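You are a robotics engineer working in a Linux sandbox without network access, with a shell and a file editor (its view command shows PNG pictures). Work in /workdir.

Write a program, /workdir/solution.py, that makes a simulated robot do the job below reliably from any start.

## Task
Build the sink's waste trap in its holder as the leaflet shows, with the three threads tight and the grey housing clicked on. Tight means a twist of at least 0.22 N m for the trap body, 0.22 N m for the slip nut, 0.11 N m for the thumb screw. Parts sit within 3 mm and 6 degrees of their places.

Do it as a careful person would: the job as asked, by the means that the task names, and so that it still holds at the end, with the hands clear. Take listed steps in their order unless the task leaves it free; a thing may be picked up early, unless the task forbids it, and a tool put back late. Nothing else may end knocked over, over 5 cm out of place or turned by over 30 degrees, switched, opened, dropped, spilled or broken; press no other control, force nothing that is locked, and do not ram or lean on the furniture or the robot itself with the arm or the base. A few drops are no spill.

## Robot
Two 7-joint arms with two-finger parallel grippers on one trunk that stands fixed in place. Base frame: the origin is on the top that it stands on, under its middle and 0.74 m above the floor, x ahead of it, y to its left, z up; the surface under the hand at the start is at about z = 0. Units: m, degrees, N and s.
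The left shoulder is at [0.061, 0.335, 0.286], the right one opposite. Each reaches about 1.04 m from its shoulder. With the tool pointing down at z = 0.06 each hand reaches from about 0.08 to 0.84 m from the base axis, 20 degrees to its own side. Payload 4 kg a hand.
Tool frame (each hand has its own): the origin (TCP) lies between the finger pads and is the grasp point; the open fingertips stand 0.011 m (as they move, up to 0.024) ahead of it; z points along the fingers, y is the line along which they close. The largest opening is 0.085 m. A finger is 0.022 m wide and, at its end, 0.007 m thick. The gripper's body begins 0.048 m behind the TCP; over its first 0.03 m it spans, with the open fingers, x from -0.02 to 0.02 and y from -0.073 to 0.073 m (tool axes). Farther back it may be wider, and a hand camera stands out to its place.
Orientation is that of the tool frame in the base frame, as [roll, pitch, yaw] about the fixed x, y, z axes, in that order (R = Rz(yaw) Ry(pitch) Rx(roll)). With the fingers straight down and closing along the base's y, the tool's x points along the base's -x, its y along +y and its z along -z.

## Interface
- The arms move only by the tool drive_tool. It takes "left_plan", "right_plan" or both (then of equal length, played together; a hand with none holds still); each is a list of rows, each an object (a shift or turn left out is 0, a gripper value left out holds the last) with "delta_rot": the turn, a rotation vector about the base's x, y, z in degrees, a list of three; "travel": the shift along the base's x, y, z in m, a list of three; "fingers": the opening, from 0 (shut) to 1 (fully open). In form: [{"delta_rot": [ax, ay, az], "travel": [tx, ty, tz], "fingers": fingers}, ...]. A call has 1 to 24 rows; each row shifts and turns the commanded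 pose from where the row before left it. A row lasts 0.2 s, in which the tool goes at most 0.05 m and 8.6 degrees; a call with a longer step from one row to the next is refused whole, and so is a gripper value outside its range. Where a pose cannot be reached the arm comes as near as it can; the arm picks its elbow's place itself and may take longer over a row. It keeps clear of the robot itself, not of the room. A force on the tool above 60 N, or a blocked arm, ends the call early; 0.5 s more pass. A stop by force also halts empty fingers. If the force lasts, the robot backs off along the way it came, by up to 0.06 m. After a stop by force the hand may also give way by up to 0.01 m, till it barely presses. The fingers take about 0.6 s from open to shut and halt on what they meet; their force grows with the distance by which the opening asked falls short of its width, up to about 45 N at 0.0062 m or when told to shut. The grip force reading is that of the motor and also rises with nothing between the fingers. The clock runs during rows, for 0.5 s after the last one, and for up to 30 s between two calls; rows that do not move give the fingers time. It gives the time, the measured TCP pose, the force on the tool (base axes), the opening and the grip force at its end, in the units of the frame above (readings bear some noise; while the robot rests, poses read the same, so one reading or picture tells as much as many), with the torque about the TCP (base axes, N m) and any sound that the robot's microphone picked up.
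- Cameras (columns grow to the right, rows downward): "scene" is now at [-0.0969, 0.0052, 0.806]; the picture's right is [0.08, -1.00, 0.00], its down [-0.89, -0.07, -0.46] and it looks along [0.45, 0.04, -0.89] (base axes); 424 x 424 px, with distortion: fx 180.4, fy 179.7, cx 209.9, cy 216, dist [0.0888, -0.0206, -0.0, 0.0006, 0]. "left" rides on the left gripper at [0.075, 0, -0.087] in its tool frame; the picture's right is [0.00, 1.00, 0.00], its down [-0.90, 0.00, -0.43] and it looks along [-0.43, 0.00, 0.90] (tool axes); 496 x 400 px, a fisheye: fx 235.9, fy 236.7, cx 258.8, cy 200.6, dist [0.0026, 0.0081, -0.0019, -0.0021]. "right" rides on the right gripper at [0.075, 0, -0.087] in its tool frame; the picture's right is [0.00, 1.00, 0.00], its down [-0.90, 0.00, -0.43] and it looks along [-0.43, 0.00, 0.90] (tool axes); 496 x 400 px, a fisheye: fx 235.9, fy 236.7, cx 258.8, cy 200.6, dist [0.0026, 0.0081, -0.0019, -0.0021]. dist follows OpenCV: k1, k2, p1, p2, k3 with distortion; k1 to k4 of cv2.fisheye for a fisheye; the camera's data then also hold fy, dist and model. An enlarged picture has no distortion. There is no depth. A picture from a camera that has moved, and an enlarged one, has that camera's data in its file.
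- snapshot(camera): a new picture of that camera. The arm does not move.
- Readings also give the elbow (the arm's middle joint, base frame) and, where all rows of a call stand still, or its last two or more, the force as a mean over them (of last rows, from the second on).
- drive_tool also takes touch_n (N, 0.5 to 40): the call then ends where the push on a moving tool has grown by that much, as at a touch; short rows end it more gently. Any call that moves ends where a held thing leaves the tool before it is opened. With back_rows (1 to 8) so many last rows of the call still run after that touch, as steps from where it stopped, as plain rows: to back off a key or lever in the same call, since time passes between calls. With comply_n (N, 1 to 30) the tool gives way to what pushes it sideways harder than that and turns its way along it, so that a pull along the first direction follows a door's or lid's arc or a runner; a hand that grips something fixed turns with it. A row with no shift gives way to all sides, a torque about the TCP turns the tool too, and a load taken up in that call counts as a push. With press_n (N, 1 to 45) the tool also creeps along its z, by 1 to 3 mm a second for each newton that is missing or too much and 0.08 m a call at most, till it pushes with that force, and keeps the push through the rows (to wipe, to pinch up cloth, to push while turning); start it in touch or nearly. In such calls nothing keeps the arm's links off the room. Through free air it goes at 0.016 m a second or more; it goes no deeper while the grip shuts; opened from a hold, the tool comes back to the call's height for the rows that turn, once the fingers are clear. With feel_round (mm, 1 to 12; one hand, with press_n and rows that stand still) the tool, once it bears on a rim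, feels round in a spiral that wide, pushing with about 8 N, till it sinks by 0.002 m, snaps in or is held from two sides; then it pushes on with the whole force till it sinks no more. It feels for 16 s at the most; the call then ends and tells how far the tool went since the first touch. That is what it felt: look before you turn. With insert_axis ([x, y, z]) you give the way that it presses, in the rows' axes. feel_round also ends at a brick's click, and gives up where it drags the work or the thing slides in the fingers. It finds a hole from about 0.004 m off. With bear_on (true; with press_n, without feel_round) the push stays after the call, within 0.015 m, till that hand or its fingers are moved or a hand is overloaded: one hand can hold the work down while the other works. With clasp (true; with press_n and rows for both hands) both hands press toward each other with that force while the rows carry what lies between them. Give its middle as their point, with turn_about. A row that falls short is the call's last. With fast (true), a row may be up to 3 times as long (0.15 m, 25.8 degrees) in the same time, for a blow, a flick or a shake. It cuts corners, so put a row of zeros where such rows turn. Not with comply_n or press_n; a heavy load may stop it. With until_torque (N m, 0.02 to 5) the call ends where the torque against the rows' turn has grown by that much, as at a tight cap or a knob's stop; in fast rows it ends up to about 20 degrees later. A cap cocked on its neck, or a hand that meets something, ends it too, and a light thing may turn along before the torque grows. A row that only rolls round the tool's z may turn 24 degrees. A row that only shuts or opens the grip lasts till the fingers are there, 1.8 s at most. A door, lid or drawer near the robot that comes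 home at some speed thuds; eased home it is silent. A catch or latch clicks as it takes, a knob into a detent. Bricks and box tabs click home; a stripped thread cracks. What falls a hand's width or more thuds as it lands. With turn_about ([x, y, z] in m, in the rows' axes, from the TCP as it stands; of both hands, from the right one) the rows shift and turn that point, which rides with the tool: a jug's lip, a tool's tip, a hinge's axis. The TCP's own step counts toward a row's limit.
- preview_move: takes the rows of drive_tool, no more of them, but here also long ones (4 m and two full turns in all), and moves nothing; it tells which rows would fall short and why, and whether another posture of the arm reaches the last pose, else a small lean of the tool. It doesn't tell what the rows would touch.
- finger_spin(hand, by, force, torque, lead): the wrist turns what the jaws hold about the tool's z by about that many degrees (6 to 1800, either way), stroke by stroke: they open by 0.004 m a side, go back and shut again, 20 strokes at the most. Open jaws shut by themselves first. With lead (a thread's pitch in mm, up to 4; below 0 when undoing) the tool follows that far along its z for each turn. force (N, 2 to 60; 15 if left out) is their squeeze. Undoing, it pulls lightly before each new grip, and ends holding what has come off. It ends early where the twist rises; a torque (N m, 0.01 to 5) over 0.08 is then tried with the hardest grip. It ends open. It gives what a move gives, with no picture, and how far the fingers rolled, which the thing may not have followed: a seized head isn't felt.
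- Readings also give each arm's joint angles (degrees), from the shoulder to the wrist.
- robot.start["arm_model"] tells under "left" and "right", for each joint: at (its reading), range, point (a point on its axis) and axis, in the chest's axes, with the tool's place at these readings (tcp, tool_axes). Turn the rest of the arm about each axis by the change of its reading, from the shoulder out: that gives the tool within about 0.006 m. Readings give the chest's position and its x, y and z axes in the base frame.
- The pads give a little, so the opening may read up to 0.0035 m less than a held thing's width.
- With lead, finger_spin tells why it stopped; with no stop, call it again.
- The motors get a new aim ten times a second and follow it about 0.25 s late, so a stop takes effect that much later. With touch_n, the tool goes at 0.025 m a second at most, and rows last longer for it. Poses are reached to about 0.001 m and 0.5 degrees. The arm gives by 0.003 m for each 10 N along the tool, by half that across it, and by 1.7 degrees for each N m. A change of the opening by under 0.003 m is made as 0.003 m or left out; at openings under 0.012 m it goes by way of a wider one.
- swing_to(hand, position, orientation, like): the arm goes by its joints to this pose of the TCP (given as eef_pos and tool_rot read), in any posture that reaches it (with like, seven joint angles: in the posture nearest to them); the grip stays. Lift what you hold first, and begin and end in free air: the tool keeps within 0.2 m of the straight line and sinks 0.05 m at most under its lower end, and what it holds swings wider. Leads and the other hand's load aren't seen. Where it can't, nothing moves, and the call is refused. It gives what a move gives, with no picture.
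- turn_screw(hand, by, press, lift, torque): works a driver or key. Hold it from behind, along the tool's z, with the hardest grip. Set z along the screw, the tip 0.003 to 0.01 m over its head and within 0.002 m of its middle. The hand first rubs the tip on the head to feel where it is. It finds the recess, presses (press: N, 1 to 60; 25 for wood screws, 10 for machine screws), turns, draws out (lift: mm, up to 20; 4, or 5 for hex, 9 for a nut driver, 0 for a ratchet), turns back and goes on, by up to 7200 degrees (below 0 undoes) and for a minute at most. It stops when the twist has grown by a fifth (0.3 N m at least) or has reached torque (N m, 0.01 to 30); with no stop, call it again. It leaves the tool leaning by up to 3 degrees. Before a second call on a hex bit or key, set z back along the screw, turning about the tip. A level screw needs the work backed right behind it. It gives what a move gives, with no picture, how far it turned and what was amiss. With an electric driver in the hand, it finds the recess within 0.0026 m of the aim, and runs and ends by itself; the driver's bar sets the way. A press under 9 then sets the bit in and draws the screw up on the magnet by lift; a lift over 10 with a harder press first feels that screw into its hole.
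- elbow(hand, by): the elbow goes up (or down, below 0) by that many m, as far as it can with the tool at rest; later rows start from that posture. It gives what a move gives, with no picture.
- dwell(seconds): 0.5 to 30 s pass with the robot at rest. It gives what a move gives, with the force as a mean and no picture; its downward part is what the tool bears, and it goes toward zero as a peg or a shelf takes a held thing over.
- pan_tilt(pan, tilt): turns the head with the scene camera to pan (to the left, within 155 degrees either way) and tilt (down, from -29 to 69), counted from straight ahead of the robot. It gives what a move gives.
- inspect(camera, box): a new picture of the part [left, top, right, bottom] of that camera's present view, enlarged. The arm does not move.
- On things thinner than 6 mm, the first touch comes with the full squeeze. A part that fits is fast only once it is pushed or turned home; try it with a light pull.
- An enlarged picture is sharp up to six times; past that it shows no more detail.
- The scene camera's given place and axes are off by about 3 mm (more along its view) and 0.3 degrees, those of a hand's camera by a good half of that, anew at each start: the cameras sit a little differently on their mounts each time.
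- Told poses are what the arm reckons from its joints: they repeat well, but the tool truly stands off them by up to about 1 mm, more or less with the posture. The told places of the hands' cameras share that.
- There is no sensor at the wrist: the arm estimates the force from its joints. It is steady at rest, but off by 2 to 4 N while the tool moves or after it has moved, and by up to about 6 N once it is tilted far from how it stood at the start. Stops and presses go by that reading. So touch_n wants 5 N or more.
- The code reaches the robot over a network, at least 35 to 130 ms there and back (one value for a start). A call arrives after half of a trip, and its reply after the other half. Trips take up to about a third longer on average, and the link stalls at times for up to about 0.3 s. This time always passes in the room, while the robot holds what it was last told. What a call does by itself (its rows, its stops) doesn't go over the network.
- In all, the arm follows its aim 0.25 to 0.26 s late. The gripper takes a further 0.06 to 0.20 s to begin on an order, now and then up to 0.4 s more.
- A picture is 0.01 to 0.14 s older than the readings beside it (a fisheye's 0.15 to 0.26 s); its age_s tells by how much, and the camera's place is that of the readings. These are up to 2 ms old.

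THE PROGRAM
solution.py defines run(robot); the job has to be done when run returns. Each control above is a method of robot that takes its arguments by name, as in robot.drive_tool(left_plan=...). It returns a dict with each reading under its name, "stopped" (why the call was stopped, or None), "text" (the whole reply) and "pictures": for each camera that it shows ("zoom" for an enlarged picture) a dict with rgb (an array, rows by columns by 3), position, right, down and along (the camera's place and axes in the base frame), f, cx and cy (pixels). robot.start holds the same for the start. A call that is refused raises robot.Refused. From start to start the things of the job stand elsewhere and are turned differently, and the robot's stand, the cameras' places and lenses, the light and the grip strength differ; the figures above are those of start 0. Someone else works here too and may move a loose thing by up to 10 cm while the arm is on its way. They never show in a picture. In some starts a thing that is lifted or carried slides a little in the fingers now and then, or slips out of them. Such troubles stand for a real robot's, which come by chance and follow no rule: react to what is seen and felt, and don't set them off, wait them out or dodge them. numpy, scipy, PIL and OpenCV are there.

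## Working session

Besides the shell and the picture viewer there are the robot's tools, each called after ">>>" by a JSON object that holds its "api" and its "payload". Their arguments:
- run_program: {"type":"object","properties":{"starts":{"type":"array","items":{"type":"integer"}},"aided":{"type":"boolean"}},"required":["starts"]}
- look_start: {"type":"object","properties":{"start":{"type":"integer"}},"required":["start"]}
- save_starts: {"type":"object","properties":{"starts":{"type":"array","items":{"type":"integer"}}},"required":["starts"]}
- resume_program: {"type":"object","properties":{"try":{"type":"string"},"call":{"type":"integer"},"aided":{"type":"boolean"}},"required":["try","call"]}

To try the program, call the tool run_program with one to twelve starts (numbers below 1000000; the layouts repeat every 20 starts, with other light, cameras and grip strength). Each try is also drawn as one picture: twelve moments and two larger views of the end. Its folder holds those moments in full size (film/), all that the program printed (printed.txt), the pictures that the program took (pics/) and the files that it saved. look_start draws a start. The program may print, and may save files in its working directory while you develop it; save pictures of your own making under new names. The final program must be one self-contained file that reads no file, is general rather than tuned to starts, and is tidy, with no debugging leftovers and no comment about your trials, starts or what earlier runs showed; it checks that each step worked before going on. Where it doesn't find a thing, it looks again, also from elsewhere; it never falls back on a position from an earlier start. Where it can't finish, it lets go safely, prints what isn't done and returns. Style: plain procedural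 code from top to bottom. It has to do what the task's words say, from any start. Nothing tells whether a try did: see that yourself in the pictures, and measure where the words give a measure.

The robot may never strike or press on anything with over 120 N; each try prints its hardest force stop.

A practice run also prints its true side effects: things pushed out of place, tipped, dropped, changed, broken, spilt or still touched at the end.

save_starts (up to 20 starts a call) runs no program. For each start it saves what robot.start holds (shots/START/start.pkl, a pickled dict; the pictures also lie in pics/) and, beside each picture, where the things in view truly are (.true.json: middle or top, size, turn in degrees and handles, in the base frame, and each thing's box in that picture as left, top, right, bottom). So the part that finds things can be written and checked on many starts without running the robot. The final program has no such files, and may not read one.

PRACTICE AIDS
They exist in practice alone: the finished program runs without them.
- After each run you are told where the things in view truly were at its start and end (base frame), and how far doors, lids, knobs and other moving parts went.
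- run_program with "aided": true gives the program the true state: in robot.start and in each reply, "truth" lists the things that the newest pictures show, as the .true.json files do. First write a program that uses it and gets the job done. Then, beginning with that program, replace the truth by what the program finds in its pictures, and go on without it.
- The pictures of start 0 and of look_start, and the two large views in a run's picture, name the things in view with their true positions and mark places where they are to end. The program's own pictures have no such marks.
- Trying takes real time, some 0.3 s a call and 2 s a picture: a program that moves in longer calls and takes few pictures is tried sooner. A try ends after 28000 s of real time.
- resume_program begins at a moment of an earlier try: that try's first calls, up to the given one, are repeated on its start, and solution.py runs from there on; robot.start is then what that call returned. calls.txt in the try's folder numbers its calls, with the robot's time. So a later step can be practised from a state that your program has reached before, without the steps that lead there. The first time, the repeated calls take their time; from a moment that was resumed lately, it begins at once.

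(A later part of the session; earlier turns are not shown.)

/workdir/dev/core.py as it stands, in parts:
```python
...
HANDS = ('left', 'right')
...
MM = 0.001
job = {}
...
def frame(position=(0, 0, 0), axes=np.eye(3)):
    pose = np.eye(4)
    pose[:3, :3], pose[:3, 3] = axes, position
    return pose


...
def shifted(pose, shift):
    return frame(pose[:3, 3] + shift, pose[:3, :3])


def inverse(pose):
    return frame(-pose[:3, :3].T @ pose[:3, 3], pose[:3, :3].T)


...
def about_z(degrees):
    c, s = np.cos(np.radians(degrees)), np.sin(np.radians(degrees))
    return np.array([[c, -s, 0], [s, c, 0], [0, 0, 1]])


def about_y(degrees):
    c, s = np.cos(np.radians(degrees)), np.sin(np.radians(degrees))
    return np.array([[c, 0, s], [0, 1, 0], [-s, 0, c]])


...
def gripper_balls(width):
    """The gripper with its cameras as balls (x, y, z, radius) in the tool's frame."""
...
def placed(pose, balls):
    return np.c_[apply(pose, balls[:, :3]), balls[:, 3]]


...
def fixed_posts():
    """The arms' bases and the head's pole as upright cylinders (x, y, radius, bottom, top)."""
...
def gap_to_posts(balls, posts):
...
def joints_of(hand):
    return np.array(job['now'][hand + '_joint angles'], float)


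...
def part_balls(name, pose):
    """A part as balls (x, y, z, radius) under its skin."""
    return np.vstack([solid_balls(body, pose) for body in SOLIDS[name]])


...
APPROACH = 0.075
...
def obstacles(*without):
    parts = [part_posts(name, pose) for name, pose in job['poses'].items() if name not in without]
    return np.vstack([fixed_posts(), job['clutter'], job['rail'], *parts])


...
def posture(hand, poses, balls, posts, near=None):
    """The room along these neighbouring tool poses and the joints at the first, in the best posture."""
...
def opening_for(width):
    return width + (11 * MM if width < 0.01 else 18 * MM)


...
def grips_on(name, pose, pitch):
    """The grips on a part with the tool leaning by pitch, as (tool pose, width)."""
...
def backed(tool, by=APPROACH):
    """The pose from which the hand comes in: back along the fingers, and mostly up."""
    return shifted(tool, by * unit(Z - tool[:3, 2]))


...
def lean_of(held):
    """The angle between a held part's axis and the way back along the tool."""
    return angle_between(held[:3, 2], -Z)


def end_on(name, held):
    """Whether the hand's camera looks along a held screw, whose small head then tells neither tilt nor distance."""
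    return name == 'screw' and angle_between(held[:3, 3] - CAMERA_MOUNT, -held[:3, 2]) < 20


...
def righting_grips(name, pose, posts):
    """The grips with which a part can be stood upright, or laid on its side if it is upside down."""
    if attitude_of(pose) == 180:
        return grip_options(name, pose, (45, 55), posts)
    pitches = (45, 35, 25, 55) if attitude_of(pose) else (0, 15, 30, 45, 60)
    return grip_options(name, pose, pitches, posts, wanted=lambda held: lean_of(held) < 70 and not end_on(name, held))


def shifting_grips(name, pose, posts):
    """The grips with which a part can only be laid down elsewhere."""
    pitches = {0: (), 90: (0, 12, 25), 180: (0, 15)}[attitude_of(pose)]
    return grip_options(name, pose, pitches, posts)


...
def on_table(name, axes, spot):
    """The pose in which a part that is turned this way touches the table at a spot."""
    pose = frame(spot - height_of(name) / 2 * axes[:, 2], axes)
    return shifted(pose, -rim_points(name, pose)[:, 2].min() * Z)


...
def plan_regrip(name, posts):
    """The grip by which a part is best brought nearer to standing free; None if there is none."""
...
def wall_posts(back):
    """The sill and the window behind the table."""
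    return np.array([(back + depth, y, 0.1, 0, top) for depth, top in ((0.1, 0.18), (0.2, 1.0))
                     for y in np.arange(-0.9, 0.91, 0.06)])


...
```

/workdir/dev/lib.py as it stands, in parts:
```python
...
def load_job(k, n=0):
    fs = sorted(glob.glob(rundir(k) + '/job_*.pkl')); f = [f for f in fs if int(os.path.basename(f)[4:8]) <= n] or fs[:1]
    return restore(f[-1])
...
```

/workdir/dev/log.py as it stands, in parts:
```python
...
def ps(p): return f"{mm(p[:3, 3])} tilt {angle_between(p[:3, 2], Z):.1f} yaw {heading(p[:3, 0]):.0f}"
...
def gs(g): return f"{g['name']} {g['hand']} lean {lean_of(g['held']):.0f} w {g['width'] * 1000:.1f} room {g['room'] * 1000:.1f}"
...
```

```bash
cd /workdir; sed -n 1440,1860p solution.py; sed -n 2108,2165p solution.py
```

```text
    places = [job['poses'][name][:3, 3] for name in RINGS if name in job['poses'] and name not in job['handled']]
    if len(places) == 3:
        along = unit(places[2] - places[0])
        line = np.linspace(places[0] - 0.027 * along, places[2] + 0.027 * along, 22)
        job['rail'] = np.array([(x, y, 0.011, 0, RAIL) for x, y, _ in line])
    return job['rail']


def printed_sheets(view):
    """Where a top view shows the leaflets on their stands, by their print, and all that lies behind them."""
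    def box(depth, width):
        return np.ones((int(depth / view['cell']) | 1, int(width / view['cell']) | 1), np.uint8)

    ink = cv2.morphologyEx(view['tones'][..., 0], cv2.MORPH_BLACKHAT, box(0, 0.016)) > 0.12
    ink = cv2.morphologyEx((ink & ~view['known']).astype(np.uint8), cv2.MORPH_OPEN, box(4 * MM, 0))
    text = cv2.morphologyEx(ink * (view['table'][..., 0] > 0.38), cv2.MORPH_CLOSE, box(0.02, 0.15))
    sheets = cv2.dilate(cv2.morphologyEx(text, cv2.MORPH_OPEN, box(0.11, 0.24)), box(0.012, 0.03))
    return np.maximum.accumulate(sheets[::-1], 0)[::-1]


def strange_things(view):
    """Where a top view shows any thing; where one that is neither known nor a mere shadow; and how large that is."""
    view['known'] = view.get('known', view['robot']) | covered(view, 6 * MM) | shadow_of(view, post_balls(rail_posts()))
    view['sheets'] = printed_sheets(view)
    things = np.maximum(cv2.morphologyEx(view['things'], cv2.MORPH_OPEN, disc(view, 2.5 * MM)), view['sheets'])
    things = cv2.morphologyEx(things, cv2.MORPH_CLOSE, disc(view, 6 * MM)).astype(np.uint8)
    _, holes, sizes, _ = cv2.connectedComponentsWithStats(1 - things)
    things |= (sizes[:, cv2.CC_STAT_AREA] * view['cell'] ** 2 < 0.004)[holes]
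    patches = ndimage.label(cv2.morphologyEx(things * ~view['known'], cv2.MORPH_OPEN, disc(view, 5 * MM)))[0]
    plain = cv2.erode((view['oddness'] > 1.45).astype(np.uint8), disc(view, 2.5 * MM))
    sizes = np.sqrt(np.bincount(patches.ravel())[patches]) * view['cell']
    real = np.isin(patches, np.setdiff1d(patches[plain > 0], 0)) & (sizes > 0.014)
    return things, real.astype(np.uint8), sizes


def wall_posts(back):
    """The sill and the window behind the table."""
    return np.array([(back + depth, y, 0.1, 0, top) for depth, top in ((0.1, 0.18), (0.2, 1.0))
                     for y in np.arange(-0.9, 0.91, 0.06)])


def greatest_heights(view, things, feet):
    """How tall a thing on each of these spots can be, if it is to stay within what the view shows of things."""
    room = (cv2.dilate(things, disc(view, 4 * MM)) | ~view['shown']).astype(np.float32)
    heights = np.arange(0.006, 0.28, 0.006)
    filled = sample(room, project(view, feet[:, None] + heights[:, None] * Z)) > 0.5
    return 0.006 + 0.006 * np.cumprod(filled, axis=1).sum(1)


def clutter_in(view):
    """Whatever else is on the table, as posts that are as tall as the picture allows.

    A large sheet is a leaflet on its stand, which slopes away from its near edge up to the wall.
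    """
    things, strange, sizes = strange_things(view)
    large = cv2.morphologyEx(strange * (likeness(view, 'blue') < 0.1), cv2.MORPH_OPEN, disc(view, 0.05))
    leaflet = cv2.dilate(large | view['sheets'], disc(view, 0.025)) > 0
    x = view['table'][..., 0]
    near_edge = np.maximum.accumulate(np.where(strange | view['sheets'], -1, x)[::-1], 0)[::-1]
    tallest = np.where(leaflet, 0.008 + 1.75 * (x - near_edge), np.minimum(3 * sizes, TALLEST))
    inland = cv2.distanceTransform(strange, cv2.DIST_L2, 3) * view['cell']
    back = x[view['sheets'] > 0].min(initial=0.53) + 0.19
    posts = [wall_posts(back)]
    for step, zone in ((7, inland < 0.04), (28, inland > 0.03)):
        cells = (strange * zone * (x > 0) * (x < back + 0.02))[::step, ::step] > 0
        feet = view['table'][::step, ::step][cells]
        tops = np.minimum(greatest_heights(view, things, feet), tallest[::step, ::step][cells])
        size = np.full(len(feet), 0.75 * step * view['cell'])
        posts.append(np.c_[feet[:, :2], size, 0 * size, tops])
    return np.vstack(posts)


def held_names():
    return [grip['name'] for grip in job['load'].values()]


def recheck(view):
    """Forgets the loose things that a top view shows to have left their places."""
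    for name, pose in list(job['poses'].items()):
        if name != 'holder' and not in_trap(name):
            del job['poses'][name]
            hidden = share_under(view, covered(view, MM) | view['robot'] | ~view['sharp'], name, pose) > 0.3
            if hidden or judged(view, name, pose)[0] > 0.5:
                job['poses'][name] = pose
            else:
                job['last_seen'][name] = pose[:3, 3]


def survey():
    """Looks the whole table over with the head camera."""
    for hand in HANDS:
        park(hand)
    act('pan_tilt', pan=0, tilt=63)
    wide = snapshot('scene')
    job['head_axes'] = wide['told'][:3, :3]
    tiles = [enlarge('scene', [(x + a, y + b, 0) for a in (-0.21, 0.21) for b in (-0.2, 0.2)], wide)
             for x in (0.1, 0.48) for y in (-0.46, -0.1, 0.26, 0.6)]
    view = job['overview'] = read_table(top_view([wide, *tiles], np.array([-0.15, -0.85]), np.array([0.85, 0.9])))
    recheck(view)
    identify(view)
    job['clutter'] = clutter_in(view)
    return view


def visit(hands, tools):
    """Takes an empty hand to the first of these tool poses that has room; gives that hand, or None."""
    for tool in tools:
        for hand in hands:
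            room, joints = posture(hand, [tool], tool_balls(hand), obstacles(), joints_of(hand))
            if room > 0.01 and hand not in job['load']:
                travel(hand, joints, tool)
                return hand
    return None


def past_the_trap(eye, spot):
    """Whether the trap leaves the view of a spot free."""
    posts = np.vstack([fixed_posts(), *[part_posts(name, job['poses'][name]) for name in job['built']]])
    return gap_to_posts(rod(spot + 0.25 * (eye - spot), eye, 0.012), posts) > 0


def look_from_above(spot, heights, back=0.0):
    """Takes a hand's camera over a spot of the table, or that far back from it; gives that hand, or None."""
    tools = [frame([*spot[:2], height] - downward(yaw) @ (CAMERA_MOUNT - back * X), downward(yaw))
             for height in heights for yaw in (0, 45, -45, 90, -90, 135, -135, 180)]
    tools = [tool for tool in tools if not back or past_the_trap(apply(tool, CAMERA_MOUNT), spot)]
    return visit(sorted(HANDS, key=lambda h: norm((shoulder(h) - spot)[:2])), tools)


def look_down(spot):
    """Looks at a piece of the table with a hand camera, for what the head cannot see; gives the view, if any."""
    spot = np.array([*spot[:2], 0])
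    hand = look_from_above(spot, (0.42,))
    if not hand:
        return None
    views = [snapshot(hand), enlarge(hand, [spot + (a, b, 0) for a in (-0.2, 0.2) for b in (-0.2, 0.2)])]
    view = read_table(top_view(views, spot[:2] - 0.33, spot[:2] + 0.33))
    view['sharp'] &= np.abs(view['table'] - spot).max(2) < 0.23
    identify(view)
    job['clutter'] = clutter_in(job['overview'])
    return view


def trim_clutter(spot):
    """Looks from above at the things around a spot, which may be smaller than they seemed from the head."""
    view = look_down(spot)
    near = np.abs(job['clutter'][:, :2] - spot[:2]).max(1) < 0.15
    if view and near.any():
        tops = greatest_heights(view, strange_things(view)[0], job['clutter'][near, :3] * [1, 1, 0])
        job['clutter'][near, 4] = np.minimum(job['clutter'][near, 4], tops)


# ---------------------------------------------------------------- looking closely

# The share of a thing's edges that a close-up must show for it to count as seen.
LEAST_FIT = {'holder': 0.6, 'block': 0.4, 'cup': 0.5, 'seal': 0.62, 'tube': 0.52, 'body': 0.42, 'pipe': 0.56,
             'washer': 0.65, 'nut': 0.5, 'housing': 0.6, 'gasket': 0.62, 'strainer': 0.62, 'screw': 0.48}
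CLOSE_HEIGHTS = (0.24, 0.3, 0.38, 0.45)


def good_fit(name, quality):
    return quality > LEAST_FIT[name] - 0.015 * job['setbacks']


def close_up(hand, *things, margin=8 * MM):
    """An enlarged picture of these (name, pose) things from a hand camera."""
    balls = np.vstack([part_balls(name, pose) for name, pose in things])
    view = enlarge(hand, (balls[:, None, :3] + around(0, 5 * MM + margin)).reshape(-1, 3))
    view['tones'] = tones(cv2.GaussianBlur(view['rgb'], (0, 0), 1.0)) - job['lens'][hand]['table']
    view['boxes'] = finger_boxes(hand)
    return view


def close_up_from_aside(hand, *things, margin):
    """The same picture from a hand's width to one side, if there is room; the hand then comes back."""
    here = tool_of(hand)
    for side in (0.06, -0.06):
        aside = shifted(here, side * here[:3, 1] + 0.01 * Z)
        room, _ = posture(hand, [here, aside], tool_balls(hand), obstacles(), joints_of(hand))
        if room > 8 * MM and not move(hand, aside, 0.015, rest=3):
            view = close_up(hand, *things, margin=margin)
            move(hand, here, 0.015, rest=3)
            return [view]
    return []


def neighbours(name, pose):
    """The other things that may hide some of a part."""
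    held = [(grip['name'], tool_of(hand) @ grip['held']) for hand, grip in job['load'].items()]
    return [(n, p) for n, p in [*job['poses'].items(), *held]
            if n not in (name, 'holder') and norm((middle_of(n, p) - middle_of(name, pose))[:2]) < 0.09]


def turned_to_outlet(view, pose, others):
    """A standing body's pose, turned about its axis to where the view shows the most of an outlet."""
    def evidence(option):
        hiding = [('body', option), *others]
        count = len(visible_edges(view, 'outlet', option, hiding, 3 * MM)[0])
        return count * (edge_match(view, 'outlet', option, np.zeros((1, 3)), 0.8, hiding)[0] - 0.25)

    return max((pose @ frame(axes=about_z(spin)) for spin in range(0, 360, 3)), key=evidence)


def best_fit(views, name, starts, shifts, freedoms, others=(), possible=lambda pose: True):
    """Searches from these poses over these shifts and refines; gives the share that matched and the pose."""
    def refined(start, slack):
        quality, pose = refine(views, name, start, freedoms(name, start), others, slack)
        return quality if possible(pose) and has_colour(views[0], name, pose, others) else 0.0, pose

    rough = sorted((best_shift(views, name, start, shifts, others) for start in starts), key=first)
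    best = max((refined(pose, slack) for _, pose in rough[-4 - len(starts) // 5:] for slack in (1.5, 0.6)), key=first)
    if name == 'body' and name not in held_names() and attitude_of(best[1]) != 90:
        turned = refined(turned_to_outlet(views[0], best[1], others), 1.5)
        best = turned if turned[0] > best[0] - 0.05 else best
    for change in np.vstack([step * np.array(freedoms(name, best[1])) for step in (2, -2)]):
        best = max(best, refined(nudged(best[1], change, middle_of(name, best[1])), 0.8), key=first)
    return best


def all_freedoms(name, pose):
    return slides(X, Y, Z) + tilts(*pose[:3, :2 + (name in YAWS)].T)


def buried(name, pose, others):
    """Whether a part in this pose would lie in the table or in other things."""
    corners = SOLIDS[name][0]['corners']
    profile = np.vstack([line_points(a, b, 3 * MM)[0] for a, b in zip(corners, np.roll(corners, -1, 0))])
    points = apply(pose, np.vstack([ring_points(radius, height, 16)[0] for radius, height in profile]))
    inside = within_things(points, [*others, ('holder', job['poses']['holder'])]).mean()
    return points[:, 2].min() < -2.5 * MM or inside > (0.2 if name in RINGS else 0.07)


def in_plain_sight(view, name, pose, others):
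    return len(visible_edges(view, name, pose, others)[0]) > 0.5 * len(visible_edges(view, name, pose)[0])


def has_colour(view, name, pose, others=()):
    """Whether a ring shows its colour at this pose; the other parts shine too much for such a test."""
    if name not in RINGS:
        return True
    points = apply(pose, skin_points(view, name, pose))
    points = points[unhidden(points, view['pose'][:3, 3], others, view['boxes'])]
    return len(points) > 3 and sample(likeness(view, COLOURS[name]), project(view, points)).mean() > 0.08


def contrast(view, name, pose):
    """How much more a part shows its colour within its outline than around it."""
    mask, here = likeness(view, COLOURS[name]), np.zeros((1, 3))
    return colour_match(view, name, pose, here)[0] - share_around(view, mask, name, pose, here)[0]


def marks_match(view, name, pose):
    """How plainly the view shows the marks of a lying tube's upper end."""
    points, ways = map(np.vstack, zip(*[line_points(a, b, MM) for a, b in END_MARKS[name]]))
    products = gradients(view, 0.3 * pixels_per_mm(view, pose[:3, 3]))
    strength = np.array([edge_strength(products, *edge_normals(view, pose, points + slip * MM * Z, ways))
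                         for slip in np.arange(-2, 2.1, 0.5)])
    return (strength / (strength + 5)).mean(1).max()


def right_way_round(view, name, pose):
    if name not in END_MARKS or attitude_of(pose) != 90:
        return pose
    twin = nudged(pose, np.r_[0, 0, 0, 180 * Z], middle_of(name, pose))
    return max(pose, twin, key=lambda option: marks_match(view, name, option))


def accept(view, name, quality, pose, expected):
    """Takes a fit as the thing's place if it is good enough; if not, the place where it was expected is in doubt."""
    if into_block(name, pose):
        # In its block the screw is plain to see.
        quality -= 0.06
    elif name == 'screw' and contrast(view, name, pose) > 0.42:
        # A lying screw mirrors the table, so its edges may be faint.
        quality += 0.15
    elif name in ('nut', 'housing') and attitude_of(pose) == 90:
        # From the side these show few of their rims.
        quality += 0.3 * (contrast(view, name, pose) - 0.3)
    if not good_fit(name, quality):
        job['doubts'].append((name, expected))
        raise Setback(f'the {name} is not where it was seen')
    job['poses'][name] = pose
    job['unproven'].discard(name)
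    return pose


def possible_rest(views, name, others):
    """A test of whether a loose part can lie in a given pose and be seen there."""
    return lambda pose: not buried(name, pose, others) and any(in_plain_sight(v, name, pose, others) for v in views)


def look_at(hand, name):
    """Measures a loose thing from near by; if it is not where it was, its place is forgotten."""
    pose = job['poses'].pop(name)
    middle = job['last_seen'][name] = middle_of(name, pose)
    spins = (-20, -10, 0, 10, 20) if name in YAWS or attitude_of(pose) == 90 else (0,)
    if name == 'nut' and attitude_of(pose) == 90:
        # From straight above, its two ends may have been mixed up.
        spins += (170, 180, 190)
    starts = [nudged(pose, np.r_[0, 0, 0, spin * Z], middle) for spin in spins]
    view, others = close_up(hand, (name, pose), margin=0.016), neighbours(name, pose)
    fit = best_fit([view], name, starts, lattice(X, Y, 0.014, 1.4 * MM), resting_freedoms, others)
    if name in job['handled'] and not good_fit(name, fit[0]) and not into_block(name, pose):
        # What has been dropped may lean otherwise than it seemed to.
        shifts, possible = lattice(X, Y, 8 * MM, 1.4 * MM), possible_rest([view], name, others)
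        quality, free = best_fit([view], name, starts, shifts, all_freedoms, others, possible)
        fit = quality - 0.04, free
    return accept(view, name, *fit, middle)


def fallen_fit(views, name, spot, floors, others):
    """The pose of a part that rests on one of these floors near a spot, or leans on something there."""
    def fit(starts, shifts, freedoms=all_freedoms):
        return best_fit(views, name, starts, shifts, freedoms, others, possible_rest(views, name, others))

    resting = [shifted(attitude, [*spot[:2], floor]) for attitude in attitudes(name) for floor in floors]
    best = fit(resting, lattice(X, Y, 0.026, 1.4 * MM))
    for _ in range(3):
        if name in job['handled'] and best[0] < LEAST_FIT[name] + 0.15:
            changes = job['chance'].normal([0, 0, 3 * MM, 0, 0, 0], [0, 0, 6 * MM, 9, 9, 9], (30, 6))
            starts = [nudged(best[1], change, middle_of(name, best[1])) for change in changes]
            best = max(best, fit(starts, lattice(X, Y, 8 * MM, MM)), key=first)
    return best


def floors_near(spot):
    """The heights of the table and of the flat tops near a spot."""
    tops = [(0.022, 'block', 0.03), (0.012, 'holder', 0.06)]
    near = [top for top, name, reach in tops
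            if name in job['poses'] and norm((job['poses'][name][:3, 3] - spot)[:2]) < reach]
    return [0, *near]


def study(name, pose, floors=()):
    """Looks from two sides at what may be a thing in about this pose, to tell whether it is that and how it lies."""
    middle, views = middle_of(name, pose), []
    floors = list(floors) or ([0] if name in FOOTPRINTS else floors_near(middle))
    with suppress(Setback):
        for back in (0, 0.08):
            hand = look_from_above(middle, np.array(CLOSE_HEIGHTS) + floors[0], back)
            views += [close_up(hand, (name, pose), margin=0.028)] if hand else []
    if views:
        job['poses'].pop(name, None)
        quality, pose = fallen_fit(views, name, middle, floors, neighbours(name, pose))
        with suppress(Setback):
            accept(views[0], name, quality, right_way_round(views[0], name, pose), middle)


def follow_up(name, view):
    """Studies what a top view shows of a missing thing: the find in it, or else its best faint likenesses."""
    if name == 'holder':
        return
    if name in job['poses']:
        study(name, job['poses'][name])
    if view and name in missing():
        for score, _, pose in sorted(sightings(view, name, anywhere=True), key=first, reverse=True)[:2]:
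            if score > 0.3 and name in missing():
                study(name, pose)


def search(name):
    """Looks for a thing where it was last seen, with the head, among what was taken for others, then elsewhere."""
    if name in job['last_seen']:
        follow_up(name, look_down(job['last_seen'][name]))
    if name in missing():
        follow_up(name, survey())
    if name not in RINGS:
        study_trap(name)
    for spot in LOOKOUTS[:2]:
        if name in missing():
            follow_up(name, look_down(spot))
    for suspect in sorted(job['unproven'] - {'holder', *RINGS}):
        if name in missing() and name not in RINGS and suspect in job['poses']:
            place = middle_of(suspect, job['poses'][suspect])
            study(suspect, job['poses'][suspect])
            if suspect in missing():
                follow_up(name, look_down(place))
    for spot in LOOKOUTS[2:]:
        if name in missing():
            follow_up(name, look_down(spot))


def left_at_trap(name):
    return name in STEPS and name in job['last_seen'] and near_axis(job['last_seen'][name], 0.06)


def study_trap(name):
    """Looks whether a part that was lost at the trap lies on it askew."""
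    if name in missing() and left_at_trap(name):
        meets = step_of(name)['meets']
        study(name, on_axis(meets), meets - np.array([0, 0.01, 0.02]))


def look_where_left(name):
    """Looks whether a lost part is on the trap or in the block, if it was last seen there."""
    place = job['last_seen'][name]
    if left_at_trap(name):
        with suppress(Setback):
            look_in_trap(stand_over_trap(name), name)
        if name in RINGS:
            study_trap(name)
    elif name == 'screw' and 'block' in job['poses'] and norm((place - job['poses']['block'][:3, 3])[:2]) < 0.04:
        hand = look_from_above(place, CLOSE_HEIGHTS)
        if hand:
            job['poses'][name] = frame(job['poses']['block'][:3, 3] + SCREW_IN_BLOCK * Z)
            look_at(hand, name)


def locate(name):
    if name not in missing():
        return
    if name in job['last_seen']:
        with suppress(Setback):
            look_where_left(name)
    if name in missing():
        search(name)
    if name in missing():
        job['doubts'].clear()
        job['handled'].add(name)
        raise Setback(f'the {name} is nowhere to be seen')
    job['clutter'] = clutter_in(job['overview'])
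        look_at(hand, name)


def regrip(name):
    """Takes a part and puts it down in a better way; if it is boxed in, a neighbour is moved instead."""
    place = job['poses'][name][:3, 3]
    loose = {name, *(n for n in ORDER if n in job['poses'] and n not in RINGS and not in_trap(n))}
    for distance, candidate in sorted((norm(job['poses'][n][:3, 3] - place), n) for n in loose):
        grip = plan_regrip(candidate, obstacles(candidate)) if distance < 0.15 else None
        if grip:
            pick_up(grip)
            return put_down(grip['hand'])
    study(name, job['poses'][name])
    if name in missing():
        raise Setback(f'the {name} is not where it was seen')
    trim_clutter(place)
    raise Setback(f'no hand can get at the {name}')


def fetch(name):
    """Gets a part into a hand, upright and held from above; gives the grip."""
    for _ in range(5):
        for hand, grip in list(job['load'].items()):
            if grip['name'] == name and suits_trap(grip, 2 * MM):
                return grip
            put_down(hand)
        locate(name)
        grips = direct_grips(name, job['poses'][name], obstacles(name, *(job['built'] if in_trap(name) else ())))
        grip = next((grip for room in (0.012, 5 * MM) for grip in grips if suits_trap(grip, room)), None)
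        if grip:
            pick_up(grip)
        else:
            regrip(name)
    raise Setback(f'the {name} could not be taken from above')


def withdraw():
    """After a setback, takes the hands out of the work; a part that is still held stays in its hand."""
    for hand in sorted(HANDS, key=lambda h: h == job['steadying']):
        tool = tool_of(hand)
        try:
            if hand in job['load'] and not holding(hand):
                grip = job['load'].pop(hand)
                job['last_seen'][grip['name']] = (tool @ grip['held'])[:3, 3]
                set_fingers(hand, opening_for(grip['width']))
            if hand in job['load']:
                if gap_to_posts(placed(tool, tool_balls(hand)), obstacles()) < 0.01 or tool[2, 3] < 0.1:
                    lift_clear(hand)
            elif hand == job['steadying']:
                release_housing()
            elif tool[2, 3] < 0.3:
                set_fingers(hand, min(width_of(hand) + 0.008 * (job['now'][hand + '_gripper_force'] > 5), 0.085))
                creep(hand, backed(tool, 0.06), touch=15)
        except Setback as trouble:
            print(f'While backing off: {trouble}.')


# ---------------------------------------------------------------- building
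```

View /tmp/m1.png

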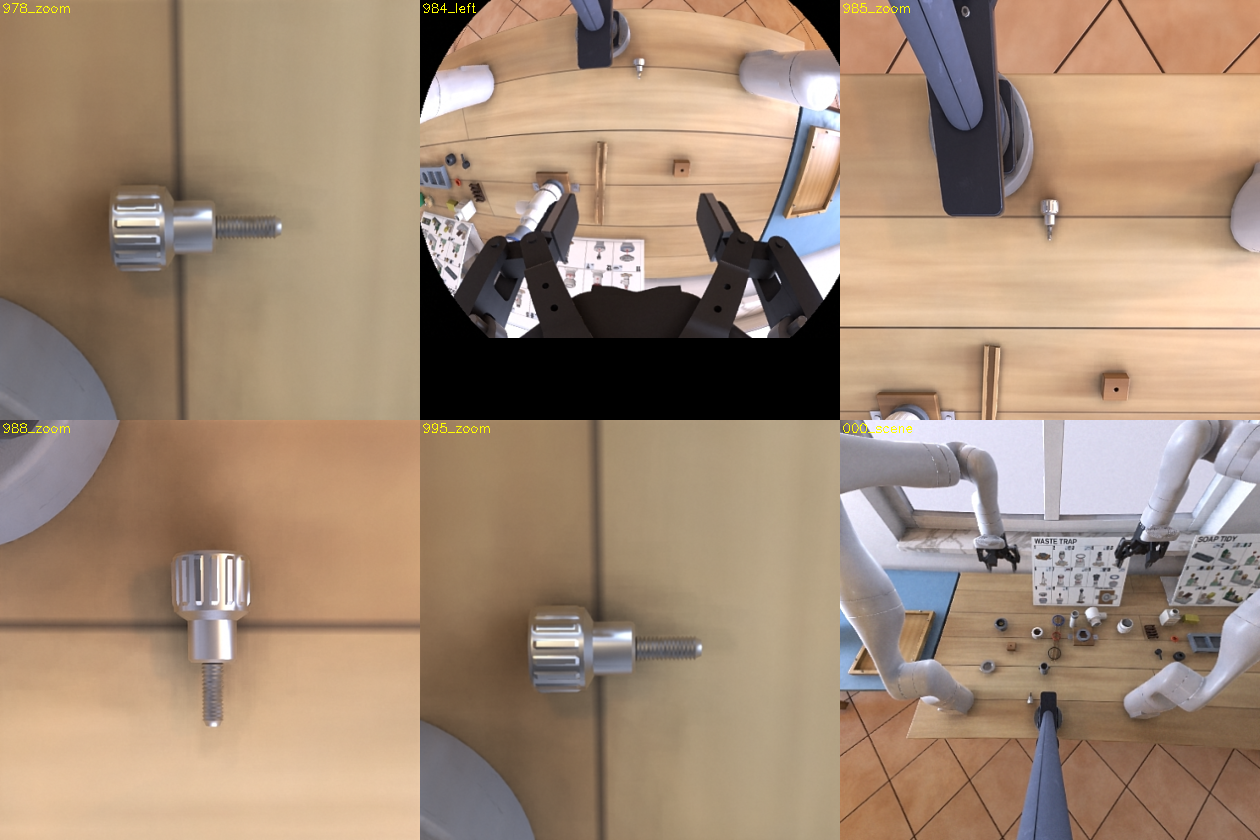

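```bash
cd /workdir; for r in 071_start228 072_start308 076_start408 083_start508; do echo == $r; cat runs/$r/printed.txt | head; done; ls runs/072_start308 | head -8; grep -n "install screw" -A40 runs/072_start308/log.txt | cut -c1-200 | grep -v "\. " | head -30
```

```text
== 071_start228
 in settle
    stopped = move(hand, aim, step, rest=3)
  File "solution.py", line 283, in move
    stopped = drive(hand, rows[k:k + 24], **options)['stopped']
              ~~~~~^^^^^^^^^^^^^^^^^^^^^^^^^^^^^^^^^
  File "solution.py", line 271, in drive
    return act('drive_tool', **{hand + '_plan': rows}, **options)
  File "solution.py", line 2530, in act
    if L['n'] > 1250 or time.time() - L.setdefault('t0', time.time()) > 1100: raise RuntimeError('too long')
                                                                              ^^^^^^^^^^^^^^^^^^^^^^^^^^^^^^
== 072_start308
Setback: the arm was stopped: stopped (right hand): the held thing left the tool; the commanded pose is now the measured one.
The trap is built, tight and clicked on.
== 076_start408
Setback: the arm was stopped: stopped (right hand): the held thing left the tool; the commanded pose is now the measured one.
Setback: the arm was stopped: stopped (right hand): the held thing left the tool; the commanded pose is now the measured one.
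The trap is built, tight and clicked on.
== 083_start508
Setback: the fingers did not get hold of the tube.
The trap is built, tight and clicked on.
calls.txt
film
film.png
pics
printed.txt
solution.pygrep: runs/072_start308/log.txt: No such file or directory
```

```bash
cd /workdir/dev; ls ../runs/086_start510 | grep job_ | tail -3; sed -n '/^def restore/,/^_run/p' log.py; sed -n '/^def attitudes/,/^def [a-z_]*(.*/p' ../solution.py | head -30; sed -n 1940,2108p ../solution.py
```

```text
job_0380_gasket.pkl
job_0411_strainer.pkl
job_0438_screw.pkl
def restore(path):
    n, name, state, ovf = pickle.load(open(path, 'rb'))
    job.update(setbacks=0, chance=np.random.default_rng(0), bystanders=state['clutter'], unproven=set()); job.update(state); L['n'] = n
    ov = pickle.load(open(os.path.join(os.path.dirname(path), ovf), 'rb'))
    ov = {k: (x.astype(np.float32) if getattr(x, 'dtype', None) == np.float16 else x) for k, x in ov.items()}
    h, w = ov['shown'].shape; c = ov.pop('corner')
    ov['table'] = np.dstack([*np.meshgrid(c[0] - CELL * np.arange(h), c[1] - CELL * np.arange(w), indexing='ij'), np.zeros((h, w))])
    job['overview'] = dict(ov, boxes=())
    return name
_run = run
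def attitudes(name):
    """The poses in which a part may rest over the origin: as it is laid out, or else any way."""
    handled = name in job['handled']
    if name in RINGS:
        leans = (22, range(0, 360, 45)), (55, range(0, 360, 30)), (88, range(0, 180, 15))
        leaning = [on_table(name, turn(about_z(yaw)[:, 1], tilt), 0) for tilt, yaws in leans for yaw in yaws]
        return [frame(RAIL * Z)] + [frame(), *leaning] * handled
    standing = [frame(axes=about_z(yaw)) for yaw in YAWS.get(name, [0])]
    if name in FOOTPRINTS or not (handled or name in ('body', 'screw')):
        return standing
    lying = [on_table(name, about_y(slant) @ about_z(roll), 0) for roll in ((79, -79) if name == 'body' else (0,))
             for slant in SLANTS.get(name, (90,))[:1 + handled]]
    lying = [frame(axes=about_z(yaw)) @ pose for yaw in range(0, 360, 15) for pose in lying]
    inverted = [pose @ on_table(name, about_y(180), 0) for pose in standing if name not in END_MARKS]
    return lying + handled * (inverted + standing * (name != 'screw'))


def resting_freedoms(name, pose):

# ---------------------------------------------------------------- taking and putting down

def creep(hand, pose, touch=8, step=5 * MM):
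    """Goes slowly to a pose; gives how far short of it a touch stopped the hand."""
    stopped = move(hand, pose, step, touch_n=touch)
    if hand in job['load'] and not holding(hand):
        raise Setback(f"the {job['load'][hand]['name']} has slipped out")
    return norm(pose[:3, 3] - tool_of(hand)[:3, 3]) if stopped else 0.0


def holding(hand):
    width = job['load'][hand]['width']
    return max(width - 5 * MM, 1.5 * MM) < width_of(hand) < width + 6 * MM


def reach_in(hand, tool):
    """Brings open fingers down around a part."""
    if creep(hand, backed(tool, 5 * MM), touch=10):
        raise Setback('something is in the way of the fingers')
    settle(hand, backed(tool, 4 * MM), 0.5 * MM)
    if creep(hand, tool, touch=7, step=2 * MM) > 2.5 * MM:
        raise Setback('something is under the fingertips')


def squeeze(grip):
    set_fingers(grip['hand'], max(grip['width'] - 0.01, 0))


def prepare_fingers(hand, width):
    """Sets the empty fingers, after rising clear of whatever lies between or beside them."""
    if gap_to_posts(placed(tool_of(hand), gripper_balls(width)), obstacles()) < 5 * MM:
        creep(hand, backed(tool_of(hand), 0.06), touch=15)
    set_fingers(hand, width)


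def approach(grip):
    """Takes the open hand to a part, measures the part, and gives the tool's pose for the grip."""
    hand, name = grip['hand'], grip['name']
    planned = job['poses'][name] @ inverse(grip['held'])
    prepare_fingers(hand, opening_for(grip['width']))
    travel(hand, grip['joints'], backed(planned))
    pose = look_in_trap(hand, name) if in_trap(name) and job['poses'][name][2, 2] > 0.99 else look_at(hand, name)
    if angle_between(pose[:3, 2], (planned @ grip['held'])[:3, 2]) > 45:
        raise Setback(f'the {name} lies otherwise than it seemed to')
    if attitude_of(pose) == 90:
        return pose @ inverse(grip['held'])
    options = [tool for tool, _ in grips_on(name, pose, heading(-planned[2, [2, 0]]))]
    return min(options, key=lambda tool: norm(tool[:3, :3] - planned[:3, :3]))


def pick_up(grip):
    hand, name = grip['hand'], grip['name']
    tool = approach(grip)
    job['handled'].add(name)
    reach_in(hand, tool)
    squeeze(grip)
    tool, pose = tool_of(hand), job['poses'].pop(name)
    if name in RINGS and attitude_of(pose) == 0:
        # The pinch levels the ring and draws it up against the outer finger.
        middle = apply(tool, tip_reach(grip['width']) * Z + (width_of(hand) / 2 - radius_of(name) - 0.3 * MM) * Y)
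        pose = frame([*middle[:2], max(wall_point(name, pose, tool[:3, :3])[2], middle[2] - 2 * MM)])
    job['load'][hand] = dict(grip, held=inverse(tool) @ pose)
    if not holding(hand):
        raise Setback(f'the fingers did not get hold of the {name}')
    lift_clear(hand)
    if not holding(hand):
        raise Setback(f'the {name} has slipped out')


def lift_clear(hand):
    """Lifts a held part out of whatever it may be in, and goes on along the way that the hand came."""
    grip = job['load'][hand]
    balls = part_balls(grip['name'], tool_of(hand) @ grip['held'])
    posts = obstacles()[len(fixed_posts()):]
    below = np.hypot(*(posts[:, :2] - balls[:, :2].mean(0)).T) < posts[:, 2] + 0.005
    rise = max(posts[below, 4].max(initial=0) + 6 * MM - (balls[:, 2] - balls[:, 3]).min(), 0)
    away = backed(tool_of(hand), max(0.02, 0.06 - rise))
    if move(hand, shifted(tool_of(hand), rise * Z), 0.008) or move(hand, shifted(away, rise * Z), 0.012, rest=2):
        raise Setback(f"the {grip['name']} could not be lifted")


def let_go(hand, rise=APPROACH):
    """Opens the fingers and backs off; the part is taken to stay where it was held."""
    grip = job['load'].pop(hand)
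    pose = job['poses'][grip['name']] = tool_of(hand) @ grip['held']
    job['last_seen'][grip['name']] = pose[:3, 3]
    set_fingers(hand, opening_for(grip['width']))
    move(hand, backed(tool_of(hand), rise), 0.012, rest=3)


def stood_upright(pose, place):
    return frame(place, aligning(pose[:3, 2], Z) @ pose[:3, :3])


def laid_down(name, pose, axis, middle):
    return on_table(name, aligning(pose[:3, 2], axis) @ pose[:3, :3], middle * [1, 1, 0])


def into_block(name, target):
    return name == 'screw' and attitude_of(target) == 0


def seat_in_block(hand):
    """Where the screw goes in the block; as the camera may look from low down, the block's height is fitted too."""
    pose = look_at(hand, 'block')
    seen = refine([close_up(hand, ('block', pose))], 'block from aside', pose, slides(X, Y, Z) + tilts(Z))[1]
    return (seen if norm((seen - pose)[:3, 3]) < 5 * MM else pose)[:3, 3] * [1, 1, 0] + SCREW_IN_BLOCK * Z


def hover(grip):
    """Takes a held part to over a place for it, anew if it has turned in the fingers; gives its pose there."""
    hand, name = grip['hand'], grip['name']
    for _ in range(3):
        near, planned = tool_of(hand)[:3, 3] * [1, 1, 0], grip['held']
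        plans = (plan_put_down(grip, near, attitude) for attitude in (None, 90))
        room, target, joints = next((plan for plan in plans if plan[0] > 1.5 * MM), (0, None, None))
        if not room:
            raise Setback(f'there is no room to put the {name} down')
        travel(hand, joints, shifted(target, (0.05 if into_block(name, target) else 0.04) * Z) @ inverse(planned))
        pose = fit_held(close_up(hand, (name, tool_of(hand) @ planned), margin=0.014), grip)
        if angle_between(planned[:3, 2], grip['held'][:3, 2]) < 6:
            break
    if attitude_of(target):
        return laid_down(name, pose, target[:3, 2], middle_of(name, target))
    return stood_upright(pose, seat_in_block(hand) if name == 'screw' else target[:3, 3])


def feel_for_hole(hand):
    drive(hand, [{}] * 3, press_n=8, feel_round=4, insert_axis=[0, 0, -1])


def fingertip_height(tool, width):
    balls = placed(tool, gripper_balls(width))
    return (balls[:, 2] - balls[:, 3]).min()


def touch_down(grip, target):
    """Lowers a held part until it bears on its place, or the fingertips do."""
    hand, tool, in_block = grip['hand'], target @ inverse(grip['held']), into_block(grip['name'], target)
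    tool = shifted(tool, max(-fingertip_height(tool, grip['width']), 0) * Z)
    settle(hand, shifted(tool, (0.02 if in_block else 0.012) * Z), step=0.008)
    short = creep(hand, shifted(tool, -3 * MM * Z), touch=6, step=2 * MM)
    if in_block and short > 8 * MM:
        feel_for_hole(hand)
        short = creep(hand, shifted(tool_of(hand), (tool[2, 3] - tool_of(hand)[2, 3] - 3 * MM) * Z), 6, 2 * MM)
    if short > ((13 if attitude_of(target) else 8) + job['setbacks']) * MM:
        raise Setback(f"something is in the way under the {grip['name']}")


def put_down(hand):
    """Puts a held part on a free spot of the table, or the screw in its block."""
    grip = job['load'][hand]
    name = grip['name']
    if name == 'screw':
        locate('block')
    target = hover(grip)
    touch_down(grip, target)
    let_go(hand)
    pose = job['poses'][name]
    if attitude_of(target) == 0:
        job['poses'][name] = stood_upright(pose, [*pose[:2, 3], target[2, 3]])
    else:
        axis = -Z if attitude_of(target) == 180 else pose[:3, 2] * [1, 1, 0]
        job['poses'][name] = laid_down(name, pose, axis, middle_of(name, pose))
    if attitude_of(target) == 90:
        study(name, job['poses'][name])
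    else:
        look_at(hand, name)
```

```bash
cd /workdir/dev; cat > t528.py <<'E'
from lib import *
load_job('086_start510', 9999)
h = job['poses']['holder'][:3,3].copy(); d = np.array([0.348,-0.15,0]) - h*[1,1,0]
for n in list(job['poses']): job['poses'][n] = shifted(job['poses'][n], d)
job['clutter'] = job['bystanders'] = wall_posts(0.72); job['rail'] = np.zeros((0,5))
print({n: ps(p) for n,p in job['poses'].items()})
def lying(x,y,yaw): return frame([x,y,0]) @ frame(axes=about_z(yaw)) @ on_table('screw', about_y(90), 0)
for dy in (-1,0,1):
  for yaw in (177,180,183):
    pose = job['poses']['screw'] = lying(0.072,0.068+dy*MM,yaw)
    posts = obstacles('screw')
    t=time.time()
    r = righting_grips('screw', pose, posts); s = shifting_grips('screw', pose, posts)
    p = plan_regrip('screw', posts)
    print(dy,yaw,'R',[gs(g) for g in r[:3]],'S',[gs(g) for g in s[:3]],'=>',p and gs(p), round(time.time()-t,1))
pose = job['poses']['screw'] = lying(0.072,0.068,180); posts = obstacles('screw')
for pitch in (0,12,-12,25,-25,35,-35,45,-45,55,-55):
    for tool,width in grips_on('screw',pose,pitch):
        balls = gripper_balls(opening_for(width)); held = inverse(tool)@pose
        way_in=[backed(tool), backed(tool, APPROACH / 2), tool]
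        lifted = np.vstack([part_balls('screw', way @ held) for way in way_in[:2]])
        print(pitch, f'w {width*1e3:.0f} x', tool[:3,0].round(2), 'z', tool[:3,2].round(2), f'gap {gap_to_posts(placed(tool,balls),posts)*1e3:.1f} lifted {gap_to_posts(lifted,fixed_posts())*1e3:.1f} lean {lean_of(held):.0f} endon {end_on("screw",held)}', [round(posture(hd,way_in,balls,posts,joints_of(hd))[0]*1e3,1) for hd in HANDS])
E
python3 t528.py
```

```text
{'block': '[288.4 163.0 -0.0] tilt 0.0 yaw 0', 'holder': '[348.0 -150.0 0.0] tilt 0.0 yaw 0', 'screw': '[412.5 101.0 10.1] tilt 90.0 yaw 32', 'cup': '[348.6 -149.6 12.1] tilt 0.0 yaw 0', 'seal': '[348.6 -149.6 57.3] tilt 0.0 yaw 0', 'tube': '[347.8 -149.7 37.7] tilt 0.0 yaw 0', 'body': '[348.6 -150.2 61.0] tilt 0.0 yaw -91', 'pipe': '[347.1 -149.7 97.1] tilt 0.0 yaw 0', 'washer': '[347.1 -149.7 143.0] tilt 0.0 yaw 0', 'nut': '[348.0 -149.5 129.5] tilt 0.0 yaw 0', 'housing': '[348.0 -150.0 175.4] tilt 0.0 yaw 0', 'gasket': '[348.0 -150.0 217.4] tilt 0.0 yaw 0', 'strainer': '[348.3 -149.8 212.7] tilt 0.0 yaw 0'}Traceback (most recent call last):
  File "/workdir/dev/t528.py", line 15, in <module>
    print(dy,yaw,'R',[gs(g) for g in r[:3]],'S',[gs(g) for g in s[:3]],'=>',p and gs(p), round(time.time()-t,1))
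                                                 ^^
NameError: name 'gs' is not defined
```

```bash
cd /workdir/dev; sed -i '2i def gs(g): return f"{g[chr(104)+chr(97)+chr(110)+chr(100)]} lean {lean_of(g[\x27held\x27]):.0f} w {g[\x27width\x27]*1000:.0f} room {g[\x27room\x27]*1000:.1f}"' t528.py; python3 t528.py | tail -n +2
```

```text
-1 177 R [] S ['right lean 90 w 41 room 11.0', 'right lean 90 w 41 room 5.8'] => right lean 90 w 41 room 11.0 0.2
-1 180 R [] S ['right lean 90 w 41 room 10.8', 'right lean 90 w 41 room 5.4'] => right lean 90 w 41 room 10.8 0.2
-1 183 R [] S ['right lean 90 w 41 room 10.6', 'right lean 90 w 41 room 5.6'] => right lean 90 w 41 room 10.6 0.2
0 177 R [] S ['right lean 90 w 41 room 11.7', 'right lean 90 w 41 room 6.3'] => right lean 90 w 41 room 11.7 0.2
0 180 R [] S ['right lean 90 w 41 room 11.5', 'right lean 90 w 41 room 5.8'] => right lean 90 w 41 room 11.5 0.2
0 183 R [] S ['right lean 90 w 41 room 11.3', 'right lean 90 w 41 room 6.0'] => right lean 90 w 41 room 11.3 0.2
1 177 R [] S ['right lean 90 w 41 room 12.5', 'right lean 90 w 41 room 6.7'] => right lean 90 w 41 room 12.5 0.2
1 180 R [] S ['right lean 90 w 41 room 12.3', 'right lean 90 w 41 room 6.3'] => right lean 90 w 41 room 12.3 0.2
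1 183 R [] S ['right lean 90 w 41 room 12.1', 'right lean 90 w 41 room 6.4'] => right lean 90 w 41 room 12.1 0.2
0 w 20 x [ 1. -0.  0.] z [ 0.  0. -1.] gap -19.3 lifted 27.6 lean 90 endon False [-19.3, -19.3]
0 w 41 x [0. 1. 0.] z [ 0.  0. -1.] gap -5.7 lifted 27.6 lean 90 endon False [-5.7, -5.7]
0 w 20 x [-1.  0.  0.] z [ 0.  0. -1.] gap -19.3 lifted 27.6 lean 90 endon False [-19.3, -19.3]
0 w 41 x [-0. -1.  0.] z [ 0.  0. -1.] gap -5.6 lifted 27.6 lean 90 endon False [-5.6, -5.6]
12 w 20 x [ 0.98 -0.   -0.21] z [-0.21  0.   -0.98] gap -11.3 lifted 28.1 lean 102 endon False [-12.5, -12.5]
12 w 41 x [ 0.    0.98 -0.21] z [-0.   -0.21 -0.98] gap 11.5 lifted 32.8 lean 90 endon False [-1000.0, 11.5]
12 w 20 x [-0.98  0.   -0.21] z [ 0.21 -0.   -0.98] gap -19.3 lifted 27.3 lean 78 endon False [-22.1, -22.1]
12 w 41 x [-0.   -0.98 -0.21] z [ 0.    0.21 -0.98] gap -11.4 lifted 20.0 lean 90 endon False [-11.4, -11.4]
-12 w 20 x [ 0.98 -0.    0.21] z [ 0.21 -0.   -0.98] gap -19.3 lifted 27.3 lean 78 endon False [-22.1, -22.1]
-12 w 41 x [0.   0.98 0.21] z [ 0.    0.21 -0.98] gap -14.4 lifted 20.0 lean 90 endon False [-14.4, -14.4]
-12 w 20 x [-0.98  0.    0.21] z [-0.21  0.   -0.98] gap -11.3 lifted 28.1 lean 102 endon False [-12.5, -12.5]
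-12 w 41 x [-0.   -0.98  0.21] z [-0.   -0.21 -0.98] gap 8.7 lifted 32.8 lean 90 endon False [-1000.0, 5.8]
25 w 41 x [ 0.    0.91 -0.42] z [-0.   -0.42 -0.91] gap 16.0 lifted 36.0 lean 90 endon False [-1000.0, -3.4]
25 w 20 x [-0.91  0.   -0.42] z [ 0.42 -0.   -0.91] gap -31.7 lifted 24.5 lean 65 endon False [-35.2, -35.2]
25 w 41 x [-0.   -0.91 -0.42] z [ 0.    0.42 -0.91] gap -21.4 lifted 12.5 lean 90 endon False [-27.3, -27.3]
-25 w 20 x [ 0.91 -0.    0.42] z [ 0.42 -0.   -0.91] gap -31.7 lifted 24.5 lean 65 endon False [-35.2, -35.2]
-25 w 41 x [0.   0.91 0.42] z [ 0.    0.42 -0.91] gap -22.0 lifted 12.5 lean 90 endon False [-27.3, -27.3]
-25 w 41 x [-0.   -0.91  0.42] z [-0.   -0.42 -0.91] gap 16.0 lifted 36.0 lean 90 endon False [-1000.0, -3.4]
35 w 20 x [-0.82  0.   -0.57] z [ 0.57 -0.   -0.82] gap -41.8 lifted 22.6 lean 55 endon True [-41.8, -41.8]
-35 w 20 x [ 0.82 -0.    0.57] z [ 0.57 -0.   -0.82] gap -41.8 lifted 22.6 lean 55 endon False [-41.8, -41.8]
45 w 20 x [-0.71  0.   -0.71] z [ 0.71 -0.   -0.71] gap -40.6 lifted 20.7 lean 45 endon True [-40.6, -40.6]
-45 w 20 x [ 0.71 -0.    0.71] z [ 0.71 -0.   -0.71] gap -40.6 lifted 20.7 lean 45 endon False [-40.6, -40.6]
55 w 20 x [-0.57  0.   -0.82] z [ 0.82 -0.   -0.57] gap -36.3 lifted 19.1 lean 35 endon True [-36.3, -36.3]
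-55 w 20 x [ 0.57 -0.    0.82] z [ 0.82 -0.   -0.57] gap -36.3 lifted 19.1 lean 35 endon False [-36.3, -36.3]
```

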